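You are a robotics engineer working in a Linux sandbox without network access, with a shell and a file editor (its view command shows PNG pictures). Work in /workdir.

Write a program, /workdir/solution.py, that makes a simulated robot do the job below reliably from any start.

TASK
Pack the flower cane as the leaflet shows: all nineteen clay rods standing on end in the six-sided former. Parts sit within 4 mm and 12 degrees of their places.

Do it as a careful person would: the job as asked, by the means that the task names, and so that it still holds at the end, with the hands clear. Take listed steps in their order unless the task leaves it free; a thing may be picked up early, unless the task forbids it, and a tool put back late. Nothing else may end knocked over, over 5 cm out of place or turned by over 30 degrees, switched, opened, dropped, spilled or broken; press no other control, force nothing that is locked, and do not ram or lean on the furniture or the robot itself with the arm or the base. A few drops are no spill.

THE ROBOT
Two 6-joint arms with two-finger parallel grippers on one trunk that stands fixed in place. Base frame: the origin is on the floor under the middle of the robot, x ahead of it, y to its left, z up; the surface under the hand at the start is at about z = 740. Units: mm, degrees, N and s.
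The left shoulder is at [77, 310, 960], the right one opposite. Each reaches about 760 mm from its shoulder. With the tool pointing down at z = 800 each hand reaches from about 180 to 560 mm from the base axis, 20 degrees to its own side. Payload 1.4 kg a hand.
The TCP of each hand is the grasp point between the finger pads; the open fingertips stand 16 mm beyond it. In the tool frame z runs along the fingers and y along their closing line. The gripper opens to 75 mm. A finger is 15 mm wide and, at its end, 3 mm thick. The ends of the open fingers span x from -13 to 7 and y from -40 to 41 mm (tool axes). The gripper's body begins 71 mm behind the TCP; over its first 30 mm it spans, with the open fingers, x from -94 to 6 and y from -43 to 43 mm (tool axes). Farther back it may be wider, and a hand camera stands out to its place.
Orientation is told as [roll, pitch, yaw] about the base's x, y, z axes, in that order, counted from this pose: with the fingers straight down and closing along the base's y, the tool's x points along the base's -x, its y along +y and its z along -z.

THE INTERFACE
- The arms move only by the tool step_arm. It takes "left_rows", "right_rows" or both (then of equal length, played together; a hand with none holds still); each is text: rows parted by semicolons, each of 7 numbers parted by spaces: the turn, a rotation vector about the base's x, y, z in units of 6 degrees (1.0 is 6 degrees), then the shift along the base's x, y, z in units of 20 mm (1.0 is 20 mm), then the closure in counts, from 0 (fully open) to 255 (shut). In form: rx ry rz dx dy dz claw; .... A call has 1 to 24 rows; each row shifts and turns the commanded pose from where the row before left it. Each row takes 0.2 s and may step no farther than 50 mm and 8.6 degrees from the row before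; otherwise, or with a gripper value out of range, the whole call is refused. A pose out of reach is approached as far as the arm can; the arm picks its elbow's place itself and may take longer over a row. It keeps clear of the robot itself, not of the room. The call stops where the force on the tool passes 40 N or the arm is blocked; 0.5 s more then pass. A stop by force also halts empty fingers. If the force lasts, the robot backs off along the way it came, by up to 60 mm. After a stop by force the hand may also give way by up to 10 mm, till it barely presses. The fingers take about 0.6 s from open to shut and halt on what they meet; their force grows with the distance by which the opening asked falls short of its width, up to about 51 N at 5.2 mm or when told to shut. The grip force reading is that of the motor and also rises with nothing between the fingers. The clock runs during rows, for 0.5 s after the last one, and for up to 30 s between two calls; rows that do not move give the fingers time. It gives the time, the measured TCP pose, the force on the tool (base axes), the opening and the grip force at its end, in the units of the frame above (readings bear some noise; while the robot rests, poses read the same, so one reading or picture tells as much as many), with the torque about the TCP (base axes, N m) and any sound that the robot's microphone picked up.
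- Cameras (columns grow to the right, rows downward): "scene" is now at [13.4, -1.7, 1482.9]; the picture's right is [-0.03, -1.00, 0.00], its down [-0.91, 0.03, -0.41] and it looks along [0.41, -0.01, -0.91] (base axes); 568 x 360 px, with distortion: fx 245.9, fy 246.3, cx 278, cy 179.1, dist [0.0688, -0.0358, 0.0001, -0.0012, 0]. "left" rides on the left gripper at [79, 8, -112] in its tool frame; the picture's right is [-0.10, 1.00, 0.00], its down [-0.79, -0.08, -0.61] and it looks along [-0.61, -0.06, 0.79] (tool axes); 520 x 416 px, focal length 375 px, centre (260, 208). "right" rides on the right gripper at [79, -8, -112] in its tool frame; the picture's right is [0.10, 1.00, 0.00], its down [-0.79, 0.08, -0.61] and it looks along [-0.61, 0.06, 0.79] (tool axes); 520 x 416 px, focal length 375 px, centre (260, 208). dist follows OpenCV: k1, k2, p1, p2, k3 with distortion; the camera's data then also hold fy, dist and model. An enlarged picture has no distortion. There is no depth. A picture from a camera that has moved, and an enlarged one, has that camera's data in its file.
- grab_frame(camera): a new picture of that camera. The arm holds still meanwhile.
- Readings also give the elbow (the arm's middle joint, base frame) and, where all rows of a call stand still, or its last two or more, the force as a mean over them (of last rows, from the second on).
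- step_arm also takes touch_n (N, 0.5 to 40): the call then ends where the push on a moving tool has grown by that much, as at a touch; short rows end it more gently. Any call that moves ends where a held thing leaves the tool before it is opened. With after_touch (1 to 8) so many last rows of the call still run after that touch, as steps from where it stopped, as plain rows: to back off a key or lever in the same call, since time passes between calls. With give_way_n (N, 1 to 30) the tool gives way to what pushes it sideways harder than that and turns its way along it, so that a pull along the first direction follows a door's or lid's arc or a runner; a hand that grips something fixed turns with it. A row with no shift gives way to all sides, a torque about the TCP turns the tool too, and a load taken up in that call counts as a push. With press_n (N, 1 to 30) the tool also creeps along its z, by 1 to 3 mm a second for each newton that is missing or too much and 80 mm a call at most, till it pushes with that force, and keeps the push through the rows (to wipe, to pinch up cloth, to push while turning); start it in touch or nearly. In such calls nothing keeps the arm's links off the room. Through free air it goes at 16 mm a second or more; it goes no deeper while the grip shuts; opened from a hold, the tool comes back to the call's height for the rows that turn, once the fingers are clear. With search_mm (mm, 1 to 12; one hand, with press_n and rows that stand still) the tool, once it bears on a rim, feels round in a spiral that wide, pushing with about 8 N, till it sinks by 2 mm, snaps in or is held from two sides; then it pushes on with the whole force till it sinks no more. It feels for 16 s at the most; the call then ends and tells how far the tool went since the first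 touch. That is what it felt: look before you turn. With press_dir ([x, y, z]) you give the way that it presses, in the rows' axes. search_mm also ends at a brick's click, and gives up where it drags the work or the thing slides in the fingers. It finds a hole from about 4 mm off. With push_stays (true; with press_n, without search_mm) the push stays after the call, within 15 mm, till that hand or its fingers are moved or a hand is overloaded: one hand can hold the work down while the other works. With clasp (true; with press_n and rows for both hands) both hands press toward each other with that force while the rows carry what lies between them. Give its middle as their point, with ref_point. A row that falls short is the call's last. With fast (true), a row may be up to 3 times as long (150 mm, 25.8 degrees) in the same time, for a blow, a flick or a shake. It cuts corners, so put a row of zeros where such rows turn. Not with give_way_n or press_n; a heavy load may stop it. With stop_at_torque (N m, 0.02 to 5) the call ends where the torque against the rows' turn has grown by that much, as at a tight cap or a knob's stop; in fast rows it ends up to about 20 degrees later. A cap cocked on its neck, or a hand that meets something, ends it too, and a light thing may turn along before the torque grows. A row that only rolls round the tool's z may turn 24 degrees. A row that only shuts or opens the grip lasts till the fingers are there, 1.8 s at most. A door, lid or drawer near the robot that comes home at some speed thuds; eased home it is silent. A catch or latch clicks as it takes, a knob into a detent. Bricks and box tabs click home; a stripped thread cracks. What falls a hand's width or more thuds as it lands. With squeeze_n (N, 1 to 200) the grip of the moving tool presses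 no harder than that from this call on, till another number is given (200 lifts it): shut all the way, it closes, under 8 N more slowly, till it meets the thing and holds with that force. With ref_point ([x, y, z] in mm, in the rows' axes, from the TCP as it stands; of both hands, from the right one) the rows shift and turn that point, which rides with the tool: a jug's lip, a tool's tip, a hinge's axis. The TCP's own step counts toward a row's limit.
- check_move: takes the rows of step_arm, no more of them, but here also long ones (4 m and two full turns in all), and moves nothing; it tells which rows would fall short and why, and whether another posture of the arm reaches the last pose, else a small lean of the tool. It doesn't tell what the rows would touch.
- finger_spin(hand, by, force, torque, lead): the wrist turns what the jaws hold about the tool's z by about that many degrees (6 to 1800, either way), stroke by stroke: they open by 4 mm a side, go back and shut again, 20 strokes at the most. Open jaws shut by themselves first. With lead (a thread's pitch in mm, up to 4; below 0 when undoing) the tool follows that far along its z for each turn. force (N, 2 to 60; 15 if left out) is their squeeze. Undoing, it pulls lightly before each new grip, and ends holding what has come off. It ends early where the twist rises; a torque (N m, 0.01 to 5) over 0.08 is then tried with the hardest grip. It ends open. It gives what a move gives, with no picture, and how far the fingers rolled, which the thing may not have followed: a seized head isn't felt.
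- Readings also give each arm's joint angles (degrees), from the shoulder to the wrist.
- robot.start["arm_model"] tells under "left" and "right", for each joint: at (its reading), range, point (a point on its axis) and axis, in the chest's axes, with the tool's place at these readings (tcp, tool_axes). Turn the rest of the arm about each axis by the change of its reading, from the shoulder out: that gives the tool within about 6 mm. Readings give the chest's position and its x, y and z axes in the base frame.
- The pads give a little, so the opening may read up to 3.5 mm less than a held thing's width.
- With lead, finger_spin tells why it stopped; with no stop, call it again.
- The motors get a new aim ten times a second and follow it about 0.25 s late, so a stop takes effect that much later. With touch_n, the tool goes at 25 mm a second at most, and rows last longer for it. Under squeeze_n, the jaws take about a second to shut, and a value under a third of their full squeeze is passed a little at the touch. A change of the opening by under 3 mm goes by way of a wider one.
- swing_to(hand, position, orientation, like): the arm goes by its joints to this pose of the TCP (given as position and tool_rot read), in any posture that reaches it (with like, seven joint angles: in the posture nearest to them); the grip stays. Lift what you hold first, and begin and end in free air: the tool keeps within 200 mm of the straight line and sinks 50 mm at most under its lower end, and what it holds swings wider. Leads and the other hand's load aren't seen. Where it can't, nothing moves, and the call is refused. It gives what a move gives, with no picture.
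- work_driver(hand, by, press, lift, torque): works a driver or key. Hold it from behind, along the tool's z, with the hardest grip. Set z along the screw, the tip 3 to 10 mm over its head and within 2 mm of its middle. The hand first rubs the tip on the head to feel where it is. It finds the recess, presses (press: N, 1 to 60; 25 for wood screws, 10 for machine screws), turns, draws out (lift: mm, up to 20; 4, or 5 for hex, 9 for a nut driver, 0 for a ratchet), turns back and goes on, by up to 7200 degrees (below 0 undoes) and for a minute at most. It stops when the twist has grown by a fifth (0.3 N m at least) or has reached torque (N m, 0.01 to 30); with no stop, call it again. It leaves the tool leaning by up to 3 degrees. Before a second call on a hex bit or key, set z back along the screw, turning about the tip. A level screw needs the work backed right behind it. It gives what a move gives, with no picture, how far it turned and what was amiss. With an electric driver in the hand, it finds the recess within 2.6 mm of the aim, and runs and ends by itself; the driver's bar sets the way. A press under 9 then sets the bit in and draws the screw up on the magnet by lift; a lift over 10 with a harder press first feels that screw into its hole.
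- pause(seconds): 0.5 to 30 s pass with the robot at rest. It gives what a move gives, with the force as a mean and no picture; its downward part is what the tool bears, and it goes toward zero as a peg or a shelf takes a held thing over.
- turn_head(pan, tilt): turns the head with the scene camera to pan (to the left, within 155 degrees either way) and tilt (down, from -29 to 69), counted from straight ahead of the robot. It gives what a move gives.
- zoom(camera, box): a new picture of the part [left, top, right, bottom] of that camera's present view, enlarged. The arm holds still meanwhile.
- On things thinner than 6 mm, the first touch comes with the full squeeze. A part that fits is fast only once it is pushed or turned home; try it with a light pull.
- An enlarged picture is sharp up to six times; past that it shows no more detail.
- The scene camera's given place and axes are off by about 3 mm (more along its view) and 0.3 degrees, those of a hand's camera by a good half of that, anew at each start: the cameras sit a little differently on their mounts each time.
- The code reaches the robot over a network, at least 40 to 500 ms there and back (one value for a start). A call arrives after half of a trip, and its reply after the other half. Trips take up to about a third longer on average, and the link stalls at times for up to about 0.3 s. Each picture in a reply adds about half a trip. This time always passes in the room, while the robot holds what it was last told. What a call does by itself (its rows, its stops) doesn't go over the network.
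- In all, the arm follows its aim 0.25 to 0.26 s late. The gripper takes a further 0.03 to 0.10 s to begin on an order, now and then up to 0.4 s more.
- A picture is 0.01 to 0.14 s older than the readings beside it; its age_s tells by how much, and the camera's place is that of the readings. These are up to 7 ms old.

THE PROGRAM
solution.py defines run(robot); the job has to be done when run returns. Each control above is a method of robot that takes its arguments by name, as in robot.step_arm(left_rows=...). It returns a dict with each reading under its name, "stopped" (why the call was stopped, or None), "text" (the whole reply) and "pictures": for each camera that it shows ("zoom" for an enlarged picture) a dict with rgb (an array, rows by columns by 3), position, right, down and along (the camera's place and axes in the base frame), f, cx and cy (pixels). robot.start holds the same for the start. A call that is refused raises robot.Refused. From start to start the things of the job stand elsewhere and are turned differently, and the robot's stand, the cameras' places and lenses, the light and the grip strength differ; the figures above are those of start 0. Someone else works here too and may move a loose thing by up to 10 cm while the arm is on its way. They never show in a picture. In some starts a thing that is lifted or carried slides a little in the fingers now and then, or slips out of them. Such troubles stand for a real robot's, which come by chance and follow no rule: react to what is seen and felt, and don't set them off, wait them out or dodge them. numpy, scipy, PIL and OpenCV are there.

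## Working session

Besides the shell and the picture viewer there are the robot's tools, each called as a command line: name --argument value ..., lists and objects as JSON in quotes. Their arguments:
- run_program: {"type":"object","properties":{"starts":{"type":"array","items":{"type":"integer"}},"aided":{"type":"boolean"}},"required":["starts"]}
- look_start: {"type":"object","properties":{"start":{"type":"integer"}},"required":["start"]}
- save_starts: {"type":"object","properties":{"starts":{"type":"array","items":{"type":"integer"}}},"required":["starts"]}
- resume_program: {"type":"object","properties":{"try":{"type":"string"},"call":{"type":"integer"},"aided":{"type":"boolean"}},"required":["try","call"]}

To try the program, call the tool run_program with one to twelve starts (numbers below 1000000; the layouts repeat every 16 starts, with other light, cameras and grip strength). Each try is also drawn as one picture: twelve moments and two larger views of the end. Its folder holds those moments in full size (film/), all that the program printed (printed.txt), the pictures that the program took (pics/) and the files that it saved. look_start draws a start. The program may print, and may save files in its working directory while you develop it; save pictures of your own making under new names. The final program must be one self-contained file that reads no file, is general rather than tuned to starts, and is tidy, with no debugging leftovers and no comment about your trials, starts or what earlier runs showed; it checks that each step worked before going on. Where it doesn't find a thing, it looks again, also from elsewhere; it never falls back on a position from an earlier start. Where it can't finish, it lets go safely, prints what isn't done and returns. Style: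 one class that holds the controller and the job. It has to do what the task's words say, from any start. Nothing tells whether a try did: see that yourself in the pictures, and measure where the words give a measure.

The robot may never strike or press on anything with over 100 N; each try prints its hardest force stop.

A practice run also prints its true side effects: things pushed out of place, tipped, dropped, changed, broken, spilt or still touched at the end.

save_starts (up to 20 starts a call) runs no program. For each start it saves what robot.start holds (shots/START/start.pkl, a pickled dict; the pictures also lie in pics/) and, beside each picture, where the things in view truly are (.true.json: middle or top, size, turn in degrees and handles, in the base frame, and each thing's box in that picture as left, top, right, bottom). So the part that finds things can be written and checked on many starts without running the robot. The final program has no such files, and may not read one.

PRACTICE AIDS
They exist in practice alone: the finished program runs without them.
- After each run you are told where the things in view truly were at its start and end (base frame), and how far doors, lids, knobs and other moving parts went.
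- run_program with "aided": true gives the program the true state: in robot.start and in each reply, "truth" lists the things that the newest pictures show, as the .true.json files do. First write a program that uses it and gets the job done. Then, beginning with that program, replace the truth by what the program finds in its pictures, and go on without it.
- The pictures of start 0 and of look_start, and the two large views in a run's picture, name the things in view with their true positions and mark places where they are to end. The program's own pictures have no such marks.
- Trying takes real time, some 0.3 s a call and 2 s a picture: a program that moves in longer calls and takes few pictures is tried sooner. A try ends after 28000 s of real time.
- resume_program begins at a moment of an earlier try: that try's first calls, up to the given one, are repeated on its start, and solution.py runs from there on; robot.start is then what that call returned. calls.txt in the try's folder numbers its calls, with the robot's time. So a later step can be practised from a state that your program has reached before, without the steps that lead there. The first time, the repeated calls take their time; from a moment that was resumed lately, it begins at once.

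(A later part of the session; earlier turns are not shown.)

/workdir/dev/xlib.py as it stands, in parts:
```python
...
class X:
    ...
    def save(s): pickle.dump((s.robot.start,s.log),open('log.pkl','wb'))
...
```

View /workdir/tmp/a.png

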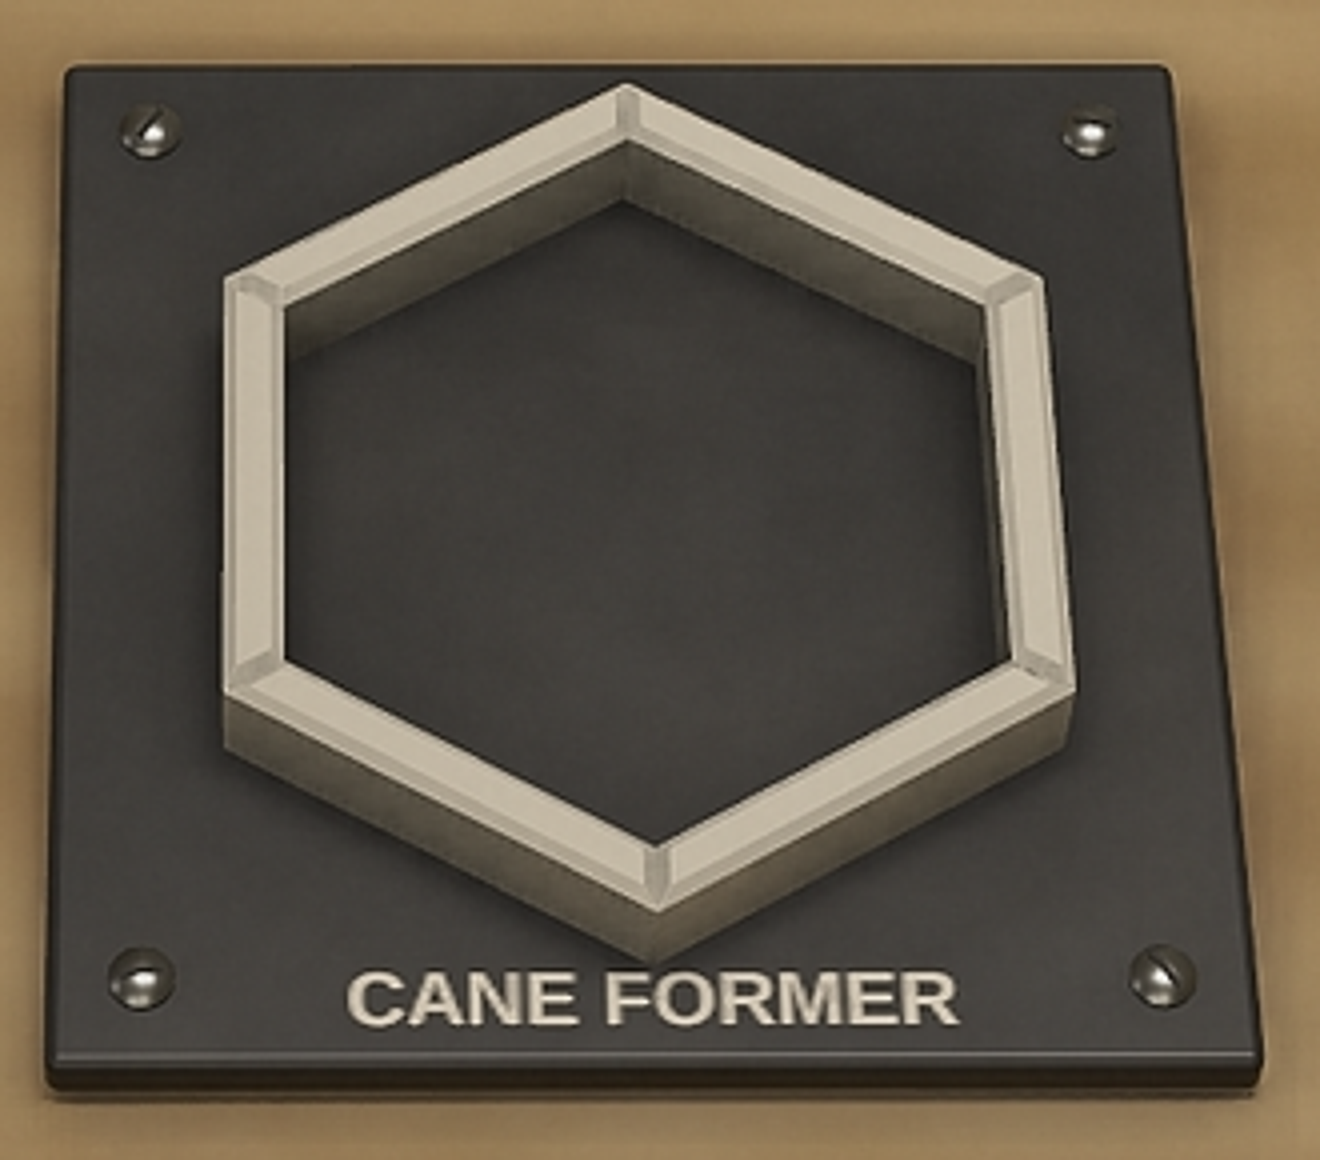

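View /workdir/tmp/b.png

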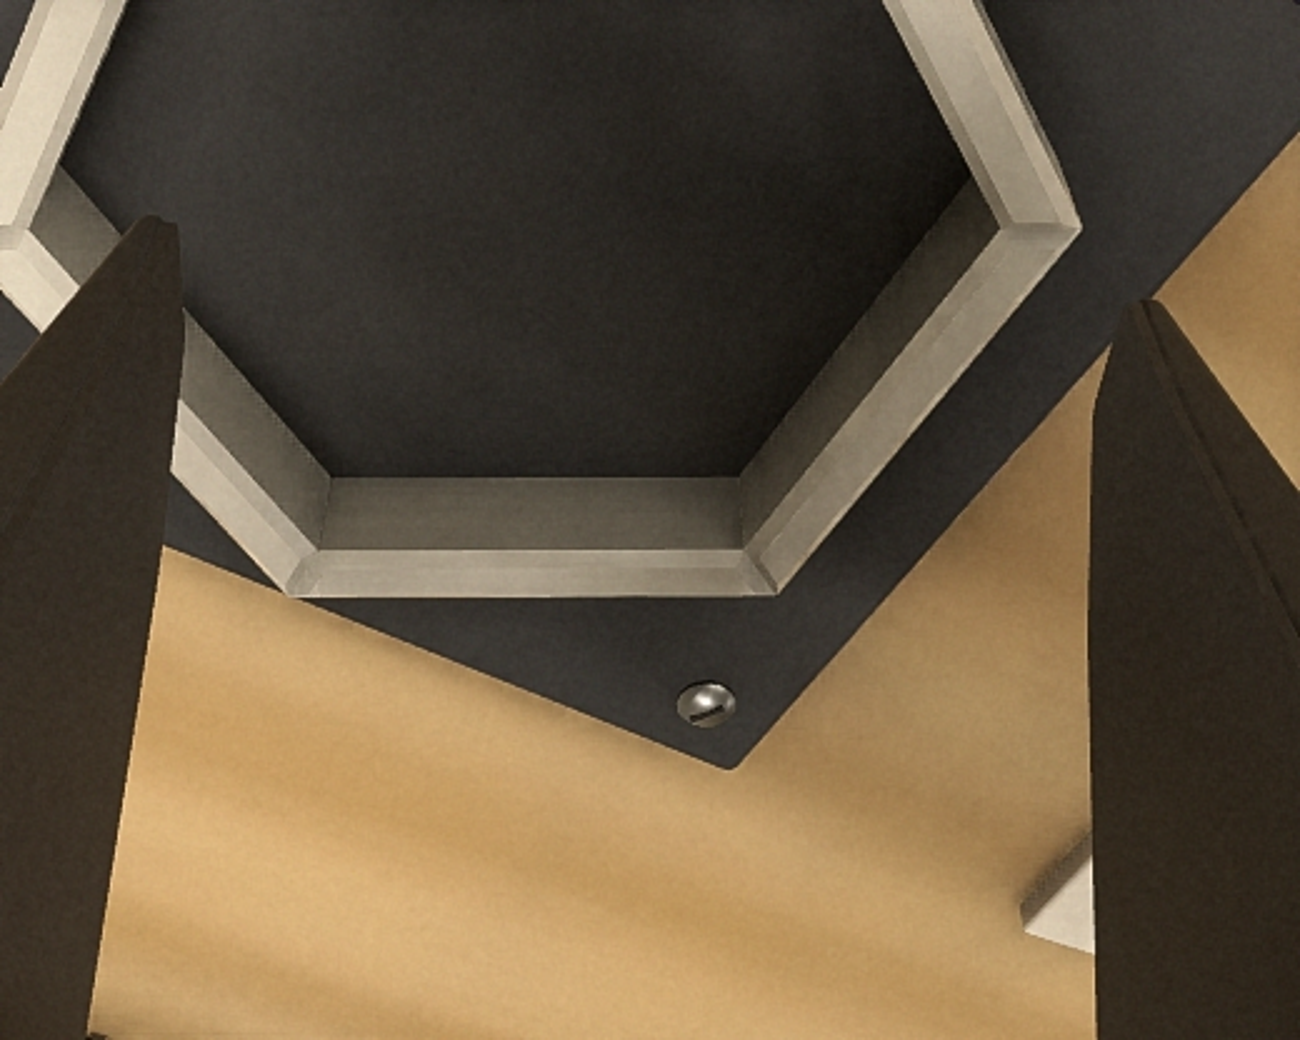

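```bash
cd /workdir; cat > dev/vis0.py <<'E'
import cv2
from scipy.optimize import least_squares
def inset(P,c):
    E=np.roll(P,-1,0)-P; n=np.c_[E[:,1],-E[:,0]]; n/=np.linalg.norm(n,axis=1)[:,None]
    m=np.roll(n,1,0); return P-c*(n+m)/(1+(n*m).sum(1))[:,None]
def solid(rings):
    n=len(rings[0]); V=np.vstack(rings); K=len(rings)
    N=[];D=[]
    for k in range(K-1):
        for i in range(n):
            a,b,c=V[k*n+i],V[k*n+(i+1)%n],V[(k+1)*n+i]
            u=np.cross(b-a,c-a);u/=np.linalg.norm(u);N.append(u);D.append(u@a)
    N+=[np.array([0,0,-1.]),np.array([0,0,1.])];D+=[-V[0,2],V[-1,2]]
    E=[]
    for k in range(K):
        for i in range(n):
            E.append((k*n+i,k*n+(i+1)%n,(k-1)*n+i if k else (K-1)*n,k*n+i if k<K-1 else (K-1)*n+1,k))
            if k<K-1: E.append((k*n+i,(k+1)*n+i,k*n+(i-1)%n,k*n+i,-1-k))
    return dict(V=V,N=np.array(N),D=np.array(D),E=np.array(E))
def ring(P,z): return np.c_[P,np.full(len(P),z)]
def prism(P,z0,z1,c,cz=None,foot=True):
    cz=c if cz is None else cz; Q=inset(P,c)
    return solid(([ring(Q,z0),ring(P,z0+cz)] if foot else [ring(P,z0)])+[ring(P,z1-cz),ring(Q,z1)])
def hidden(S,eye,X,margin=0.05):
    a=S['N']@eye-S['D']+margin; b=X@S['N'].T-S['D']+margin
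    with np.errstate(divide='ignore',invalid='ignore'): t=a/(a-b)
    tin=np.where((a>0)&(b<=0),t,0).max(1); tout=np.where((a<=0)&(b>0),t,1).min(1)
    return ~((a>0)&(b>0)).any(1)&(tin<tout)
def cam(p): return np.array([p['right'],p['down'],p['along']]).T,np.array(p['position'])
def orth(R): u,_,v=np.linalg.svd(R); return u@v
def pix(p,Xc): return np.stack([p['cx']-.5+p['f']*Xc[...,0]/Xc[...,2],p['cy']-.5+p['f']*Xc[...,1]/Xc[...,2]],-1)
def profile(img,uv,n,rad):
    s=np.arange(-rad-2,rad+3); t=np.c_[-n[:,1],n[:,0]]
    out=0
    for k in(-1.5,0,1.5):
        g=(uv[:,None]+k*t[:,None]+s[None,:,None]*n[:,None]).astype(np.float32)
        out=out+cv2.remap(img,g[...,0],g[...,1],cv2.INTER_LINEAR,borderMode=cv2.BORDER_REPLICATE)
    return out/3
def find(img,uv,n,rad):
    P=profile(img,uv,n,rad); G=np.linalg.norm(P[:,2:]-P[:,:-2],axis=2)/2
    s=np.arange(-rad,rad+1); C=G[:,1:-1]; pk=(C>=G[:,2:])&(C>G[:,:-2])
    k=np.argmax(C*pk*np.exp(-.5*(s/rad)**2),1); i=np.arange(len(k))
    a,b,c=G[i,k],G[i,k+1],G[i,k+2]
    return s[k]+np.clip(.5*(a-c)/np.minimum(a-2*b+c,-1e-6),-1,1),b*pk[i,k]
def hexagon(a,ph=0): t=np.radians(np.arange(6)*60+ph); return a/math.cos(math.pi/6)*np.c_[np.cos(t),np.sin(t)]
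E
cat > tmp/fitformer.py <<'E'
import sys
for f in('xlib','kin','vis0'): exec(open(f'dev/{f}.py').read())
from PIL import Image
np.set_printoptions(precision=3,suppress=True,linewidth=200)
def pics(run):
    st,log=pickle.load(open(f'runs/{run}/log.pkl','rb'))
    return [list(r['pictures'].values())[0] for n,k,r,c in log if r.get('pictures')]
A=pics('004_start10');B=pics('005_start10')
views=[B[1],A[0],A[1],A[2],A[3]]
init=[None,[(161,25),(290,27),(338,122),(281,197),(190,196),(131,122)],[(162,50),(298,50),(346,152),(281,226),(190,224),(120,152)],'same',[(159,45),(298,47),(346,150),None,None,(119,150)]]
def model(g):
    ai,ao,h,c,w,th=g
    Hi,Ho=hexagon(ai),hexagon(ao)
    W=[prism(np.array([Hi[i],Ho[i],Ho[(i+1)%6],Hi[(i+1)%6]]),0,h,c,foot=False) for i in range(6)]
    return W+[prism(w*np.array([[-1,-1],[1,-1],[1,1],[-1,1.]]),-th,0,1.0,foot=False)]
g=np.array([45.5,53.5,16,1.5,74.5,8.])
C=np.array([468,-42,748.]);poses=[]
for p,ini in zip(views,init):
    R,t=cam(p);R=orth(R);Rm,tm=R.T,R.T@(C-t)
    if ini=='same': Rm,tm=poses[-1]
    elif ini:
        H=ring(hexagon(53.5),14.5); u=pix(p,H@Rm.T+tm)
        pts=np.array([q for q in ini if q],float)
        best=None
        for sh in range(6):
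          for d in(1,-1):
            idx=[(sh+d*i)%6 for i,q in enumerate(ini) if q]; e=np.abs(u[idx]-pts).sum()
            if best is None or e<best[0]: best=(e,idx)
        r=least_squares(lambda x:(pix(p,H[best[1]]@(Ro.from_rotvec(x[:3]).as_matrix()@Rm).T+tm+x[3:])-pts).ravel(),np.zeros(6))
        Rm,tm=Ro.from_rotvec(r.x[:3]).as_matrix()@Rm,tm+r.x[3:]
    poses.append((Rm,tm))
imgs=[cv2.GaussianBlur(p['rgb'].astype(np.float32),(0,0),.6) for p in views]
for rad in(5,4,3,2,2,2):
    M=model(g);obs=[]
    for vi,(p,(R,t),img) in enumerate(zip(views,poses,imgs)):
        eye=-R.T@t;L=[]
        for si,S in enumerate(M):
            fr=S['N']@eye>S['D']
            for e in S['E']:
                if e[4]<0: continue
                if si<6:
                    if e[0]%4 in(0,2): continue
                    if not(fr[e[2]]!=fr[e[3]] or (e[4]==1 and fr[e[2]])): continue
                elif fr[e[2]]==fr[e[3]]: continue
                for s in np.linspace(.08,.92,14 if si<6 else 30): L.append((si,e[0],e[1],s))
        L=np.array(L);si,a,b=L[:,:3].T.astype(int);s=L[:,3:]
        V=np.array([S['V'] for S in M]);X=V[si,a]*(1-s)+V[si,b]*s
        ok=~np.any([hidden(S,eye,X) for S in M],0)
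        uv=pix(p,X@R.T+t);d=pix(p,V[si,b]@R.T+t)-pix(p,V[si,a]@R.T+t);n=np.c_[d[:,1],-d[:,0]];n/=np.linalg.norm(n,axis=1)[:,None]
        ok&=(uv>4).all(1)&(uv<np.array(img.shape[1::-1])-5).all(1)
        o,w=find(img,uv,n,rad);ok&=w>4
        obs.append((si[ok],a[ok],b[ok],s[ok],uv[ok]+o[ok,None]*n[ok],n[ok]))
    def res(x):
        V=np.array([S['V'] for S in model(x[:6])]);out=[]
        for i,(p,(R,t),(si,a,b,s,u,n)) in enumerate(zip(views,poses,obs)):
            y=x[6+6*i:12+6*i];X=V[si,a]*(1-s)+V[si,b]*s
            out.append(((pix(p,X@(Ro.from_rotvec(y[:3]/100).as_matrix()@R).T+t+y[3:])-u)*n).sum(1))
        return np.concatenate(out+[[(x[1]-53.5)*100,(x[3]-1.5)*3]])
    r=least_squares(res,np.r_[g,np.zeros(6*len(views))],loss='cauchy',f_scale=.3)
    g=r.x[:6];poses=[(Ro.from_rotvec(r.x[6+6*i:9+6*i]/100).as_matrix()@R,t+r.x[9+6*i:12+6*i]) for i,(R,t) in enumerate(poses)]
    print(g,np.median(np.abs(r.fun)))
out=[]
for p,(R,t),o in zip(views,poses,obs):
    Rc,tc=cam(p);print(tc+Rc@t,np.degrees(Ro.from_matrix(orth(Rc)@R).as_rotvec()))
    im=cv2.resize(p['rgb'],None,fx=2,fy=2,interpolation=cv2.INTER_CUBIC)
    V=np.array([S['V'] for S in model(g)]);si,a,b,s,u,n=o;uv=pix(p,(V[si,a]*(1-s)+V[si,b]*s)@R.T+t);e=((uv-u)*n).sum(1)
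    for q,ee,nn in zip(uv,e,n): 
        cv2.circle(im,tuple((q*2+.5).round().astype(int)),1,(0,255,0),-1);cv2.line(im,tuple((q*2+.5).round().astype(int)),tuple((q*2+.5-nn*np.clip(ee,-1,1)*20).round().astype(int)),(255,0,0))
    out.append(cv2.copyMakeBorder(im,0,832-im.shape[0],0,1136-im.shape[1],0))
Image.fromarray(np.vstack([np.hstack(out[:2]),np.hstack(out[2:4])])).save('tmp/a.png')
E
python3 tmp/fitformer.py; python3 -c "
import pickle
for s in range(16):
    d=pickle.load(open(f'/workdir/shots/{s}/start.pkl','rb'))
    print(s,[(c,p['f'],p['cx'],p['cy'],p['rgb'].shape,'dist' in p) for c,p in d['pictures'].items()])"
```

```text
[45.679 53.5   15.98   1.5   75.298 10.142] 0.10506237302663847
[45.683 53.5   15.977  1.5   75.299 10.143] 0.08807650623100352
[45.683 53.5   15.977  1.5   75.3   10.143] 0.08577586503633691
[45.683 53.5   15.977  1.5   75.302 10.142] 0.08517734009475218
[45.683 53.5   15.977  1.5   75.301 10.144] 0.08519711337922015
[45.683 53.5   15.977  1.5   75.301 10.145] 0.08579399375639973
[471.839 -42.434 740.328] [0.327 0.121 0.315]
[465.586 -49.884 744.912] [-1.109  0.839  5.826]
[466.387 -47.929 744.79 ] [-0.856  0.691  5.895]
[466.027 -48.112 745.105] [-1.033  0.782  5.933]
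[466.231 -48.57  745.001] [-0.917  0.8    5.819]
0 [('scene', 245.9, 278.0, 179.1, (360, 568, 3), True), ('right', 375.0, 260.0, 208.0, (416, 520, 3), False), ('left', 375.0, 260.0, 208.0, (416, 520, 3), False)]
1 [('scene', 246.9, 278.0, 179.1, (360, 568, 3), True), ('right', 375.0, 260.0, 208.0, (416, 520, 3), False), ('left', 375.0, 260.0, 208.0, (416, 520, 3), False)]
2 [('scene', 257.1, 278.0, 179.1, (360, 568, 3), True), ('right', 375.0, 260.0, 208.0, (416, 520, 3), False), ('left', 375.0, 260.0, 208.0, (416, 520, 3), False)]
3 [('scene', 240.2, 278.0, 179.1, (360, 568, 3), True), ('right', 375.0, 260.0, 208.0, (416, 520, 3), False), ('left', 375.0, 260.0, 208.0, (416, 520, 3), False)]
4 [('scene', 271.8, 278.0, 179.1, (360, 568, 3), True), ('right', 375.0, 260.0, 208.0, (416, 520, 3), False), ('left', 375.0, 260.0, 208.0, (416, 520, 3), False)]
5 [('scene', 261.9, 278.0, 179.1, (360, 568, 3), True), ('right', 375.0, 260.0, 208.0, (416, 520, 3), False), ('left', 375.0, 260.0, 208.0, (416, 520, 3), False)]
6 [('scene', 260.6, 278.0, 179.1, (360, 568, 3), True), ('right', 375.0, 260.0, 208.0, (416, 520, 3), False), ('left', 375.0, 260.0, 208.0, (416, 520, 3), False)]
7 [('scene', 286.2, 278.0, 179.1, (360, 568, 3), True), ('right', 375.0, 260.0, 208.0, (416, 520, 3), False), ('left', 375.0, 260.0, 208.0, (416, 520, 3), False)]
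8 [('scene', 253.8, 278.0, 179.1, (360, 568, 3), True), ('right', 375.0, 260.0, 208.0, (416, 520, 3), False), ('left', 375.0, 260.0, 208.0, (416, 520, 3), False)]
9 [('scene', 276.1, 278.0, 179.1, (360, 568, 3), True), ('right', 375.0, 260.0, 208.0, (416, 520, 3), False), ('left', 375.0, 260.0, 208.0, (416, 520, 3), False)]
10 [('scene', 282.2, 278.0, 179.1, (360, 568, 3), True), ('right', 375.0, 260.0, 208.0, (416, 520, 3), False), ('left', 375.0, 260.0, 208.0, (416, 520, 3), False)]
11 [('scene', 242.2, 278.0, 179.1, (360, 568, 3), True), ('right', 375.0, 260.0, 208.0, (416, 520, 3), False), ('left', 375.0, 260.0, 208.0, (416, 520, 3), False)]
12 [('scene', 265.6, 278.0, 179.1, (360, 568, 3), True), ('right', 375.0, 260.0, 208.0, (416, 520, 3), False), ('left', 375.0, 260.0, 208.0, (416, 520, 3), False)]
13 [('scene', 268.9, 278.0, 179.1, (360, 568, 3), True), ('right', 375.0, 260.0, 208.0, (416, 520, 3), False), ('left', 375.0, 260.0, 208.0, (416, 520, 3), False)]
14 [('scene', 295.0, 278.0, 179.1, (360, 568, 3), True), ('right', 375.0, 260.0, 208.0, (416, 520, 3), False), ('left', 375.0, 260.0, 208.0, (416, 520, 3), False)]
15 [('scene', 249.6, 278.0, 179.1, (360, 568, 3), True), ('right', 375.0, 260.0, 208.0, (416, 520, 3), False), ('left', 375.0, 260.0, 208.0, (416, 520, 3), False)]
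```

View /workdir/tmp/a.png

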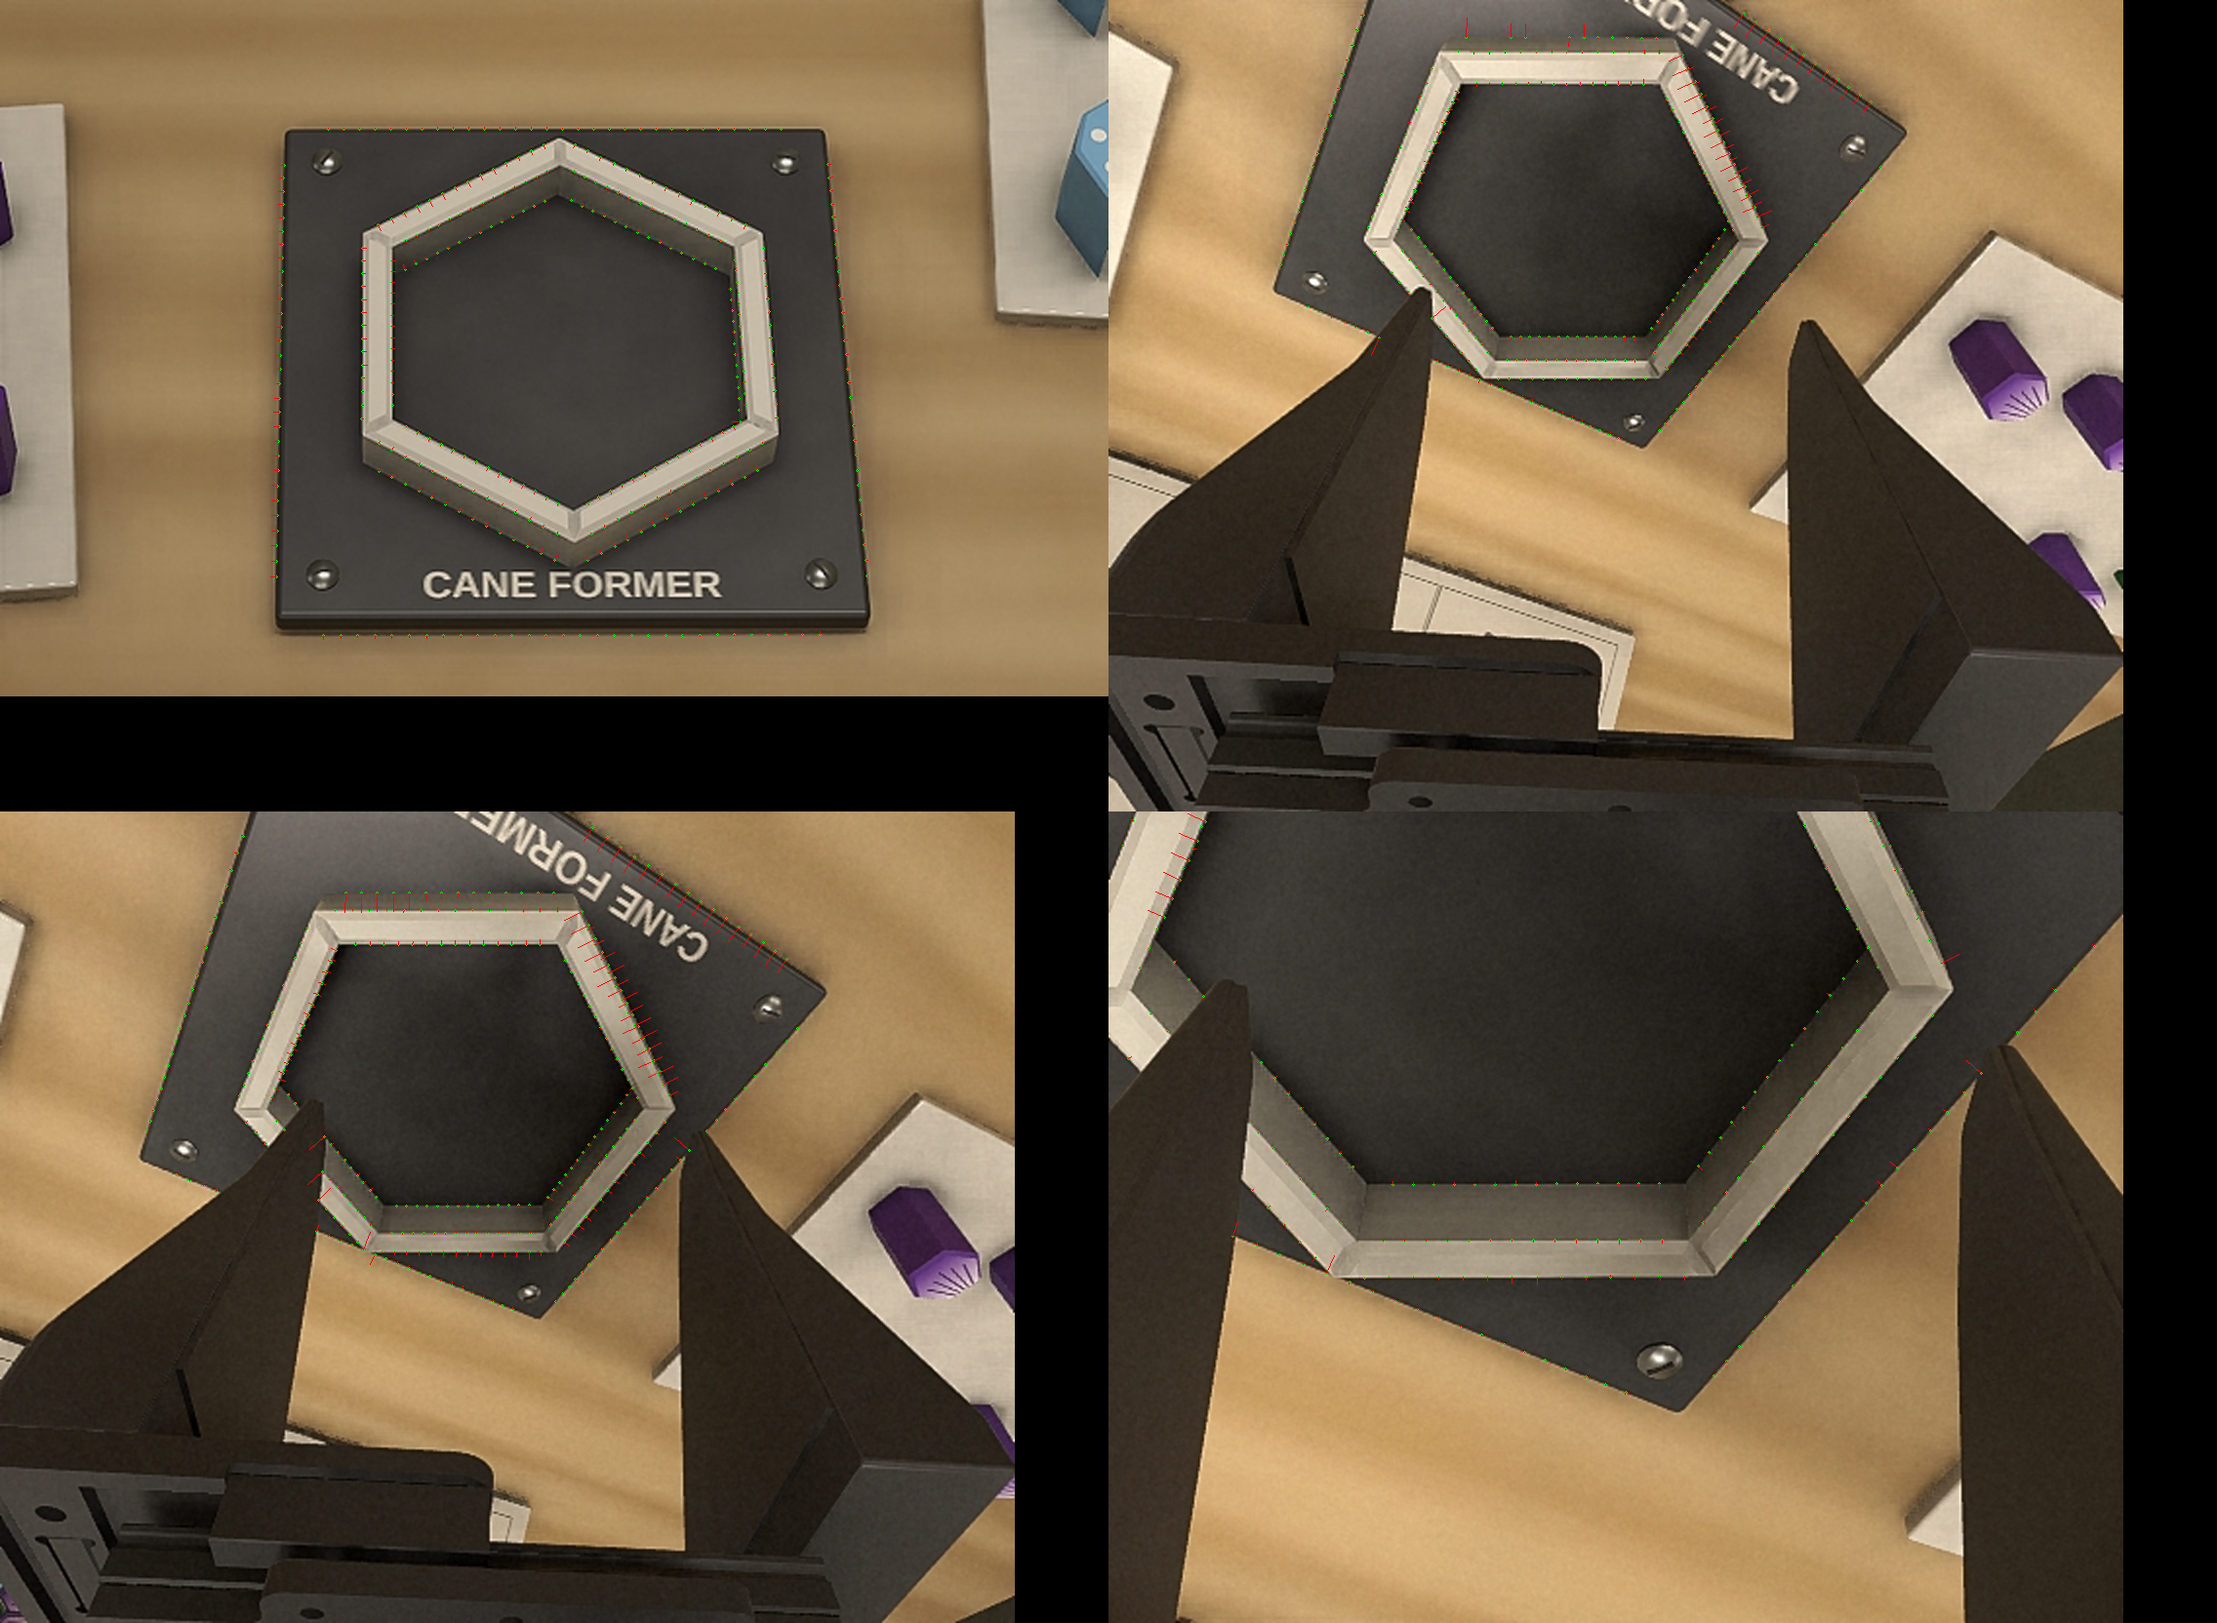

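```bash
cd /workdir; cat > tmp/fitrods.py <<'E'
import sys
for f in('xlib','kin','vis0'): exec(open(f'dev/{f}.py').read())
from PIL import Image
np.set_printoptions(precision=3,suppress=True,linewidth=200)
def pics(run):
    st,log=pickle.load(open(f'runs/{run}/log.pkl','rb'))
    return [r['pictures']['zoom'] for n,k,r,c in log if n=='zoom']
Z=pics('006_start10')
def shape(kind,g):
    if kind=='petal': P=np.array([[g[0]/2,-g[2]/2],[g[0]/2,g[2]/2],[0,g[1]/2],[-g[0]/2,g[2]/2],[-g[0]/2,-g[2]/2],[0,-g[1]/2]])
    if kind=='leaf': L,W,s,t=g[:4];P=np.array([[L/2,-t/2],[L/2,t/2],[-L/2+s,W/2],[-L/2,0],[-L/2+s,-W/2]])
    if kind=='filler': T,L,S=g[:3];P=np.array([[T/2,-L/2],[T/2,L/2],[-T/2,S/2],[-T/2,-S/2]])
    if kind=='center': t=np.arange(20)*np.pi/10;P=g[0]*np.c_[np.cos(t),np.sin(t)]
    return prism(P,-17,17,g[-2],g[-1])
jobs=[('filler',[14,45,11,1,1],[1,2],[514,-194,763],-106,(90,115)),('leaf',[27,18,5.2,4,1,1],[3,4,5],[502,-366,763],-84,(35,80)),('petal',[19,22,11,1,1],[6,7],[433,103,763],-94,(125,165)),('center',[9,1,1],[8,9],[490,338,763],-86,None)]
out=[]
for kind,g,vs,C,yaw,hue in jobs:
    g=np.array(g,float);views=[Z[i] for i in vs];poses=[];imgs=[]
    for p in views:
        R,t=cam(p);R=orth(R);Rm,tm=R.T@Rz(np.radians(yaw+(5.5 if kind in('filler','leaf') else 0))),R.T@(np.array(C)-t)
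        hsv=cv2.cvtColor(cv2.GaussianBlur(p['rgb'],(0,0),1),cv2.COLOR_RGB2HSV)
        m=((hsv[...,0]>hue[0])&(hsv[...,0]<hue[1])&(hsv[...,1]>50)) if hue else hsv[...,1]>200
        n,lab,st,ce=cv2.connectedComponentsWithStats(m.astype(np.uint8));k=1+st[1:,4].argmax()
        ys,xs=np.nonzero(lab==k);H=cv2.convexHull(np.c_[xs,ys])[:,0]
        a=np.radians(np.arange(0,360,10));D=np.c_[np.cos(a),np.sin(a)];sup=(H@D.T).max(0);V=shape(kind,g)['V']
        r=least_squares(lambda x:np.r_[(pix(p,V@(Ro.from_rotvec(x[:3]).as_matrix()@Rm).T+tm+x[3:])@D.T).max(0)-sup,x[:3]*20],np.zeros(6),loss='soft_l1')
        poses.append((Ro.from_rotvec(r.x[:3]).as_matrix()@Rm,tm+r.x[3:]));imgs.append(cv2.GaussianBlur(p['rgb'].astype(np.float32),(0,0),.7))
    G=len(g);g0=g.copy()
    for rad in(8,6,4,3,3,3):
        S=shape(kind,g);obs=[]
        for p,(R,t),img in zip(views,poses,imgs):
            eye=-R.T@t;fr=S['N']@eye>S['D'];L=[]
            for e in S['E']:
                if fr[e[2]]!=fr[e[3]] or (kind=='filler' and e[4]==2 and fr[e[2]]):
                    ln=np.linalg.norm(np.diff(pix(p,S['V'][e[:2]]@R.T+t),axis=0));m=max(1,int(ln/4))
                    L+=[(e[0],e[1],s) for s in (np.arange(m)+.5)/m]
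            L=np.array(L);a,b=L[:,:2].T.astype(int);s=L[:,2:];V=S['V'];X=V[a]*(1-s)+V[b]*s
            uv=pix(p,X@R.T+t);d=pix(p,V[b]@R.T+t)-pix(p,V[a]@R.T+t);n=np.c_[d[:,1],-d[:,0]];n/=np.linalg.norm(n,axis=1)[:,None]
            ok=(uv>4).all(1)&(uv<np.array(img.shape[1::-1])-5).all(1)
            o,w=find(img,uv,n,rad);ok&=w>2
            obs.append((a[ok],b[ok],s[ok],uv[ok]+o[ok,None]*n[ok],n[ok]))
        def res(x):
            V=shape(kind,x[:G])['V'];out=[]
            for i,(p,(R,t),(a,b,s,u,n)) in enumerate(zip(views,poses,obs)):
                y=x[G+6*i:G+6+6*i];X=V[a]*(1-s)+V[b]*s
                out.append(((pix(p,X@(Ro.from_rotvec(y[:3]/100).as_matrix()@R).T+t+y[3:])-u)*n).sum(1))
            return np.concatenate(out+[(x[:G]-g0)*.3,x[G:]*.01])
        r=least_squares(res,np.r_[g,np.zeros(6*len(views))],loss='cauchy',f_scale=.4)
        g=r.x[:G];poses=[(Ro.from_rotvec(r.x[G+6*i:G+3+6*i]/100).as_matrix()@R,t+r.x[G+3+6*i:G+6+6*i]) for i,(R,t) in enumerate(poses)]
    print(kind,g,np.median(np.abs(r.fun)),'sd',np.sqrt(np.diag(np.linalg.inv(r.jac.T@r.jac)))[:G]*.3)
    for p,(R,t),o in zip(views,poses,obs):
        Rc,tc=cam(p);print('  ',tc+Rc@t-C,np.degrees(Ro.from_matrix(orth(Rc)@R@Rz(np.radians(-yaw))).as_rotvec()))
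        im=cv2.resize(p['rgb'],None,fx=2,fy=2,interpolation=cv2.INTER_CUBIC)
        S=shape(kind,g);V=S['V'];a,b,s,u,n=o;uv=pix(p,(V[a]*(1-s)+V[b]*s)@R.T+t);e=((uv-u)*n).sum(1)
        for q,ee,nn in zip(uv,e,n): 
            cv2.line(im,tuple((q*2+.5).round().astype(int)),tuple((q*2+.5-nn*np.clip(ee,-1,1)*20).round().astype(int)),(255,0,0))
        for q in pix(p,V@R.T+t): cv2.circle(im,tuple((q*2+.5).round().astype(int)),1,(255,255,255),-1)
        out.append(im[:,250:900] if kind!='center' else im[:,200:850])
Image.fromarray(np.vstack([np.hstack(out[1:4]),np.hstack([out[5],out[6],out[8]])])).save('tmp/a.png')
E
python3 tmp/fitrods.py
```

```text
filler [13.418 44.793 11.434  1.    -0.97 ] 0.12002351147230803 sd [0.29  0.966 0.252 1.    0.409]
   [-0.285  0.105  1.516] [  2.992 -26.974   3.561]
   [ 0.593  0.566 -2.509] [ 1.344 -0.107  6.133]
leaf [26.977 17.634  5.738  3.308  1.     0.62 ] 0.0634434544710664 sd [0.74  0.484 0.158 0.097 1.    0.451]
   [ 1.406 -1.641 -3.594] [-1.75   1.542  5.677]
   [-2.802  1.853 -2.897] [-0.013  2.384  5.976]
   [-4.444 -1.729 -1.518] [-0.913  1.321  5.604]
petal [19.796 21.11   9.975  0.731  4.261] 0.24927484490416896 sd [0.126 0.186 0.108 0.033 0.127]
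   [-3.116  8.133 -1.048] [62.508 94.619  8.622]
   [-2.358  9.302  9.135] [2.253 8.381 0.662]
center [10.17   0.152  0.213] 0.15428371633936738 sd [0.087 0.084 0.144]
   [-2.465 -2.156 -9.938] [-0.113  3.336  7.371]
   [-2.259 -1.272 -4.36 ] [ 0.21   4.37  -2.774]
```

View /workdir/tmp/a.png

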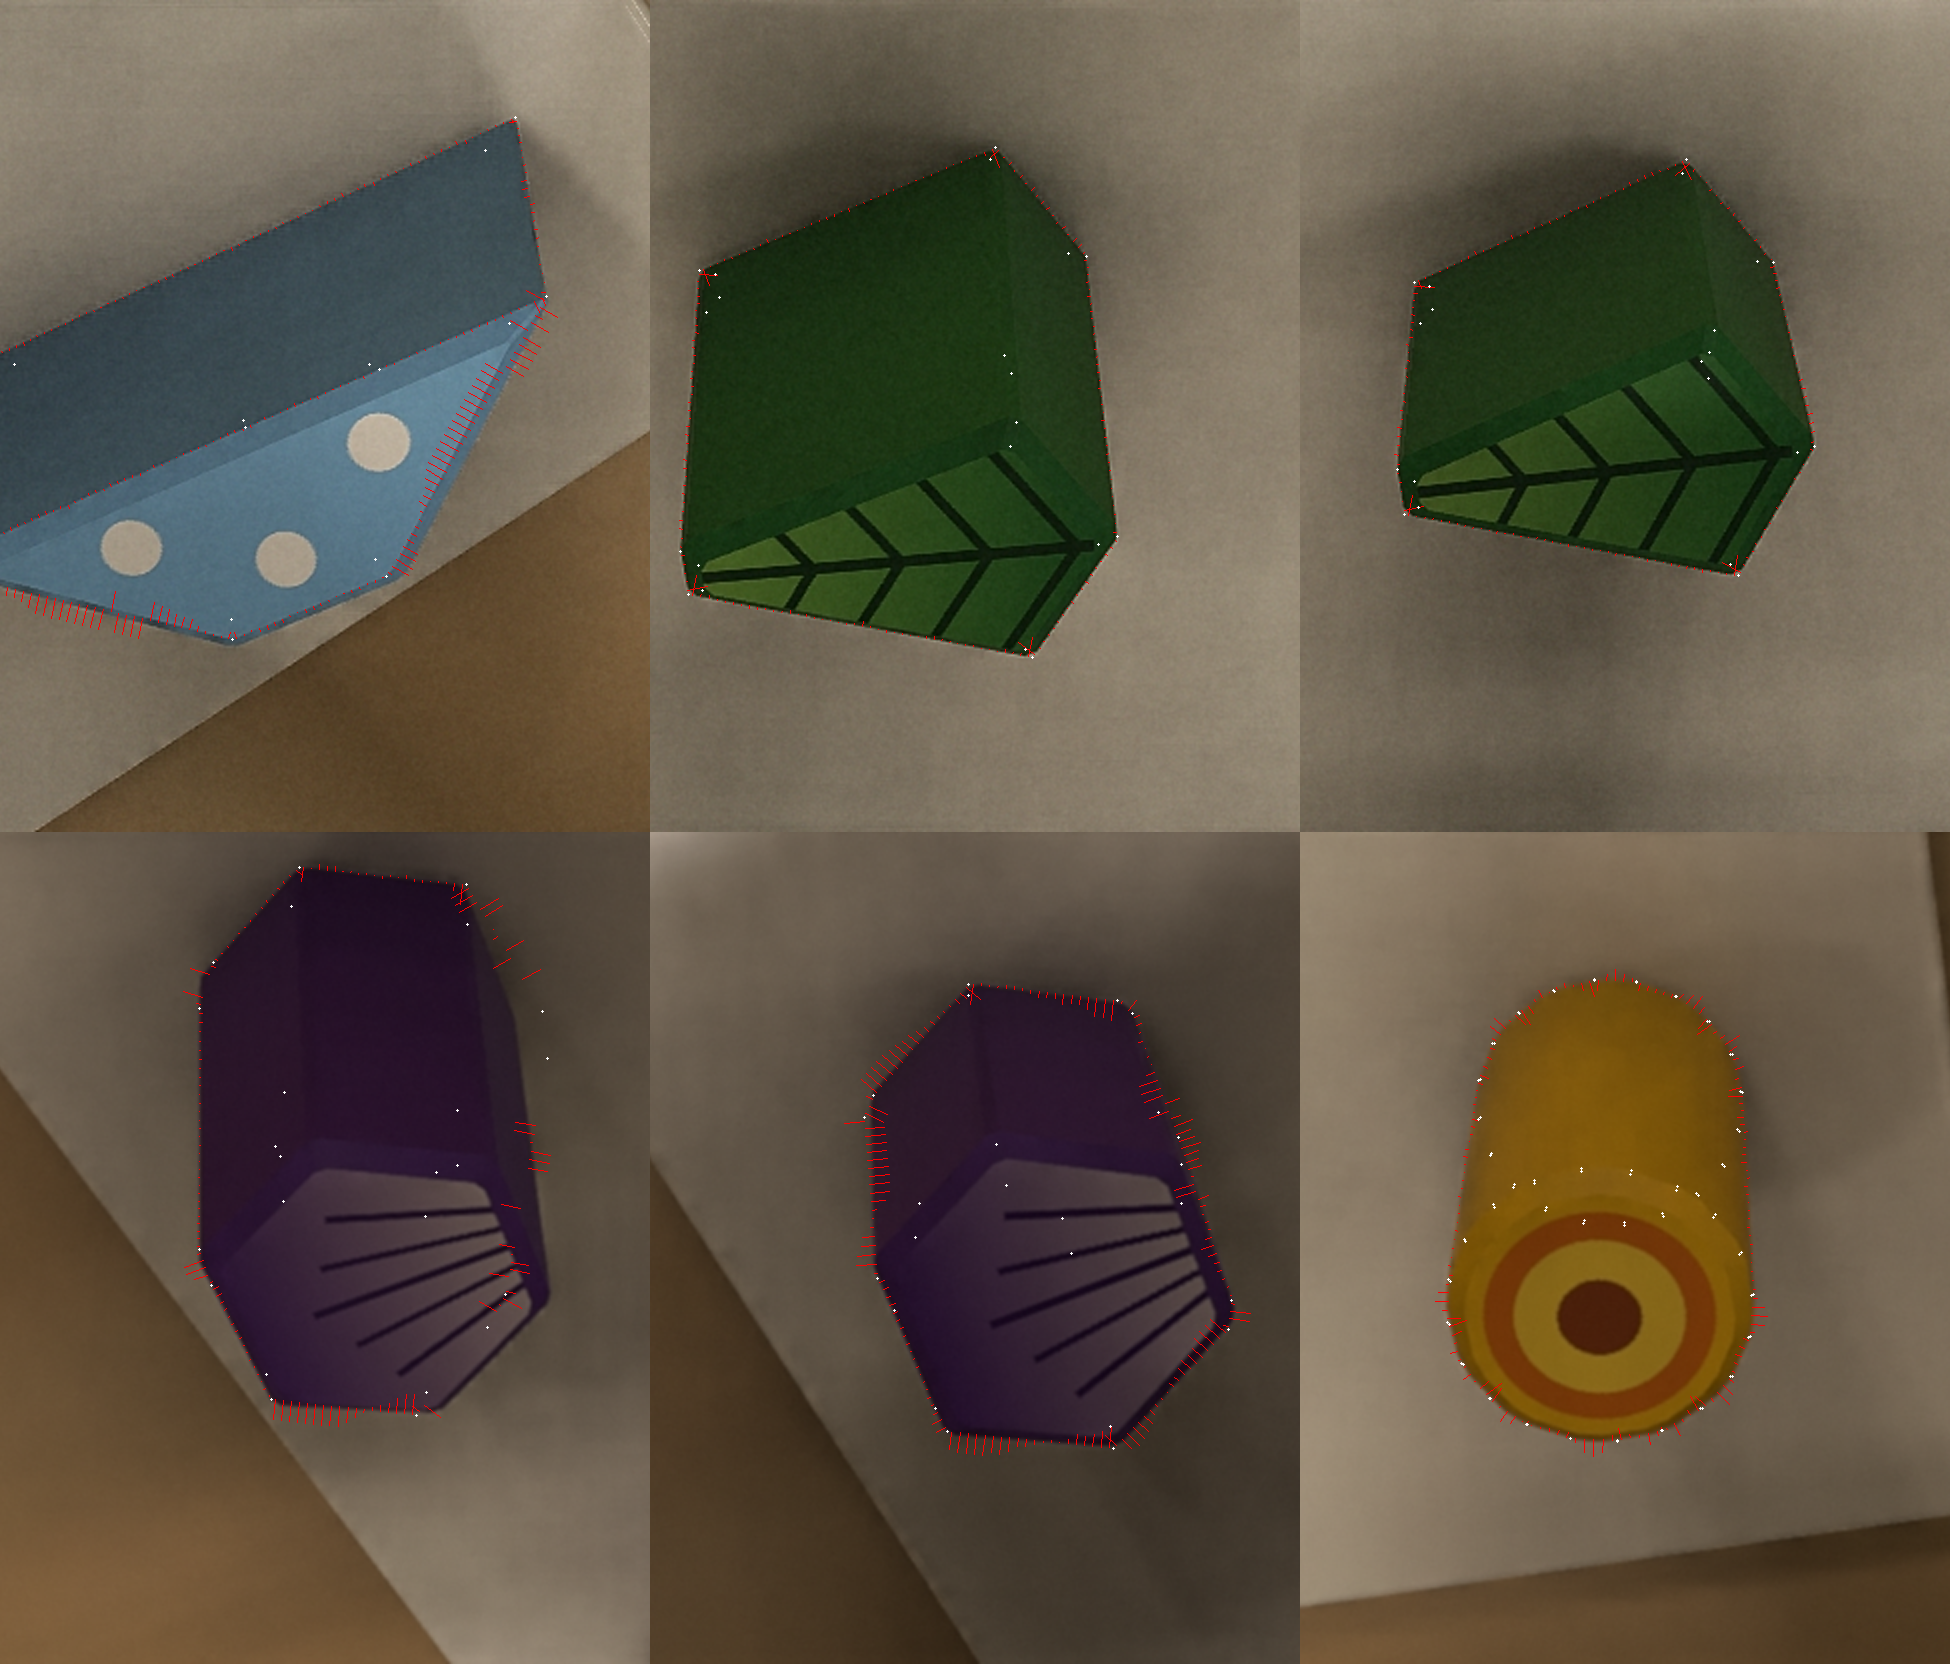

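```bash
cd /workdir; python3 - <<'E'
s=open('tmp/fitrods.py').read()
s=s.replace("if kind=='petal': P=np.array([[g[0]/2,-g[2]/2],[g[0]/2,g[2]/2],[0,g[1]/2],[-g[0]/2,g[2]/2],[-g[0]/2,-g[2]/2],[0,-g[1]/2]])","if kind=='petal': P=hexagon(g[0]/2,30)")
s=s.replace("[19,22,11,1,1]","[19,1.2,1.2]").replace("[14,45,11,1,1]","[14,45,12,1.2,1.2]").replace("[27,18,5.2,4,1,1]","[27,17.7,5.7,3.3,1.2,1.2]").replace("[9,1,1]","[9.5,1.2,1.2]")
s=s.replace("t=np.arange(20)*np.pi/10","t=np.arange(16)*np.pi/8")
s=s.replace("x[:3]*20]","x[:3]*200]")
s=s.replace("m=((hsv[...,0]>hue[0])&(hsv[...,0]<hue[1])&(hsv[...,1]>50)) if hue else hsv[...,1]>200","b=cv2.GaussianBlur(p['rgb'],(0,0),1).astype(float)+3;R_,G_,B_=b[...,0],b[...,1],b[...,2]\n        m={'filler':B_/R_>1.05,'leaf':G_/R_>1.15,'petal':(R_+B_)/G_>2.5,'center':B_/R_<.22}[kind]")
s=s.replace("(kind=='filler' and e[4]==2 and fr[e[2]])","(e[4]==2 and fr[e[2]] and rad<4) or (e[4]==3 and rad<4 and kind in('filler','center','leaf') and fr[e[2]] and (S['N'][e[2]]@(eye-S['V'][e[0]]))>60)")
s=s.replace("for s in (np.arange(m)+.5)/m]","for s in (np.arange(m)+.5)/m if min(s,1-s)*ln>(6 if kind!='center' else 2)]")
s=s.replace("ok&=w>2","ok&=w>.7").replace("(8,6,4,3,3,3)","(10,8,6,4,3,3,3,2,2)")
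s=s.replace("(x[:G]-g0)*.3","(x[:G]-g0)*.3,[(x[G-1]-x[G-2])*100],(x[G-2:G]-1.2)*(100 if rad>3 else 0)")
open('tmp/fitrods.py','w').write(s)
E
python3 tmp/fitrods.py
```

```text
filler [11.282 41.228 13.363  1.122  1.122] 0.25272014355545697 sd [0.053 0.187 0.085 0.005 0.006]
   [-15.884  -2.809  17.348] [-2.299 -2.367  2.176]
   [-3.298 -5.355 12.381] [0.618 0.345 6.234]
leaf [25.749 16.744  5.496  3.08   1.193  1.443] 0.13582335729970252 sd [0.079 0.061 0.021 0.025 0.008 0.023]
   [-3.085 -2.04   3.775] [-1.738  1.931  5.667]
   [-5.879  1.318  5.294] [-0.009  2.734  5.927]
   [-5.924  1.959  6.279] [-0.607  1.261  5.633]
petal [19.14   1.284  1.284] 0.1739849459365769 sd [0.632 0.519 0.519]
   [-6.363  9.852  2.369] [1.265 3.132 0.789]
   [-2.99   9.621 11.37 ] [1.745 3.673 0.722]
center [9.438 1.143 1.356] 0.2662368244074008 sd [0.031 0.012 0.026]
   [-9.726 -1.366  2.266] [-0.226  3.27   2.519]
   [-7.524 -0.485  9.561] [ 0.168  4.091 -2.084]
```

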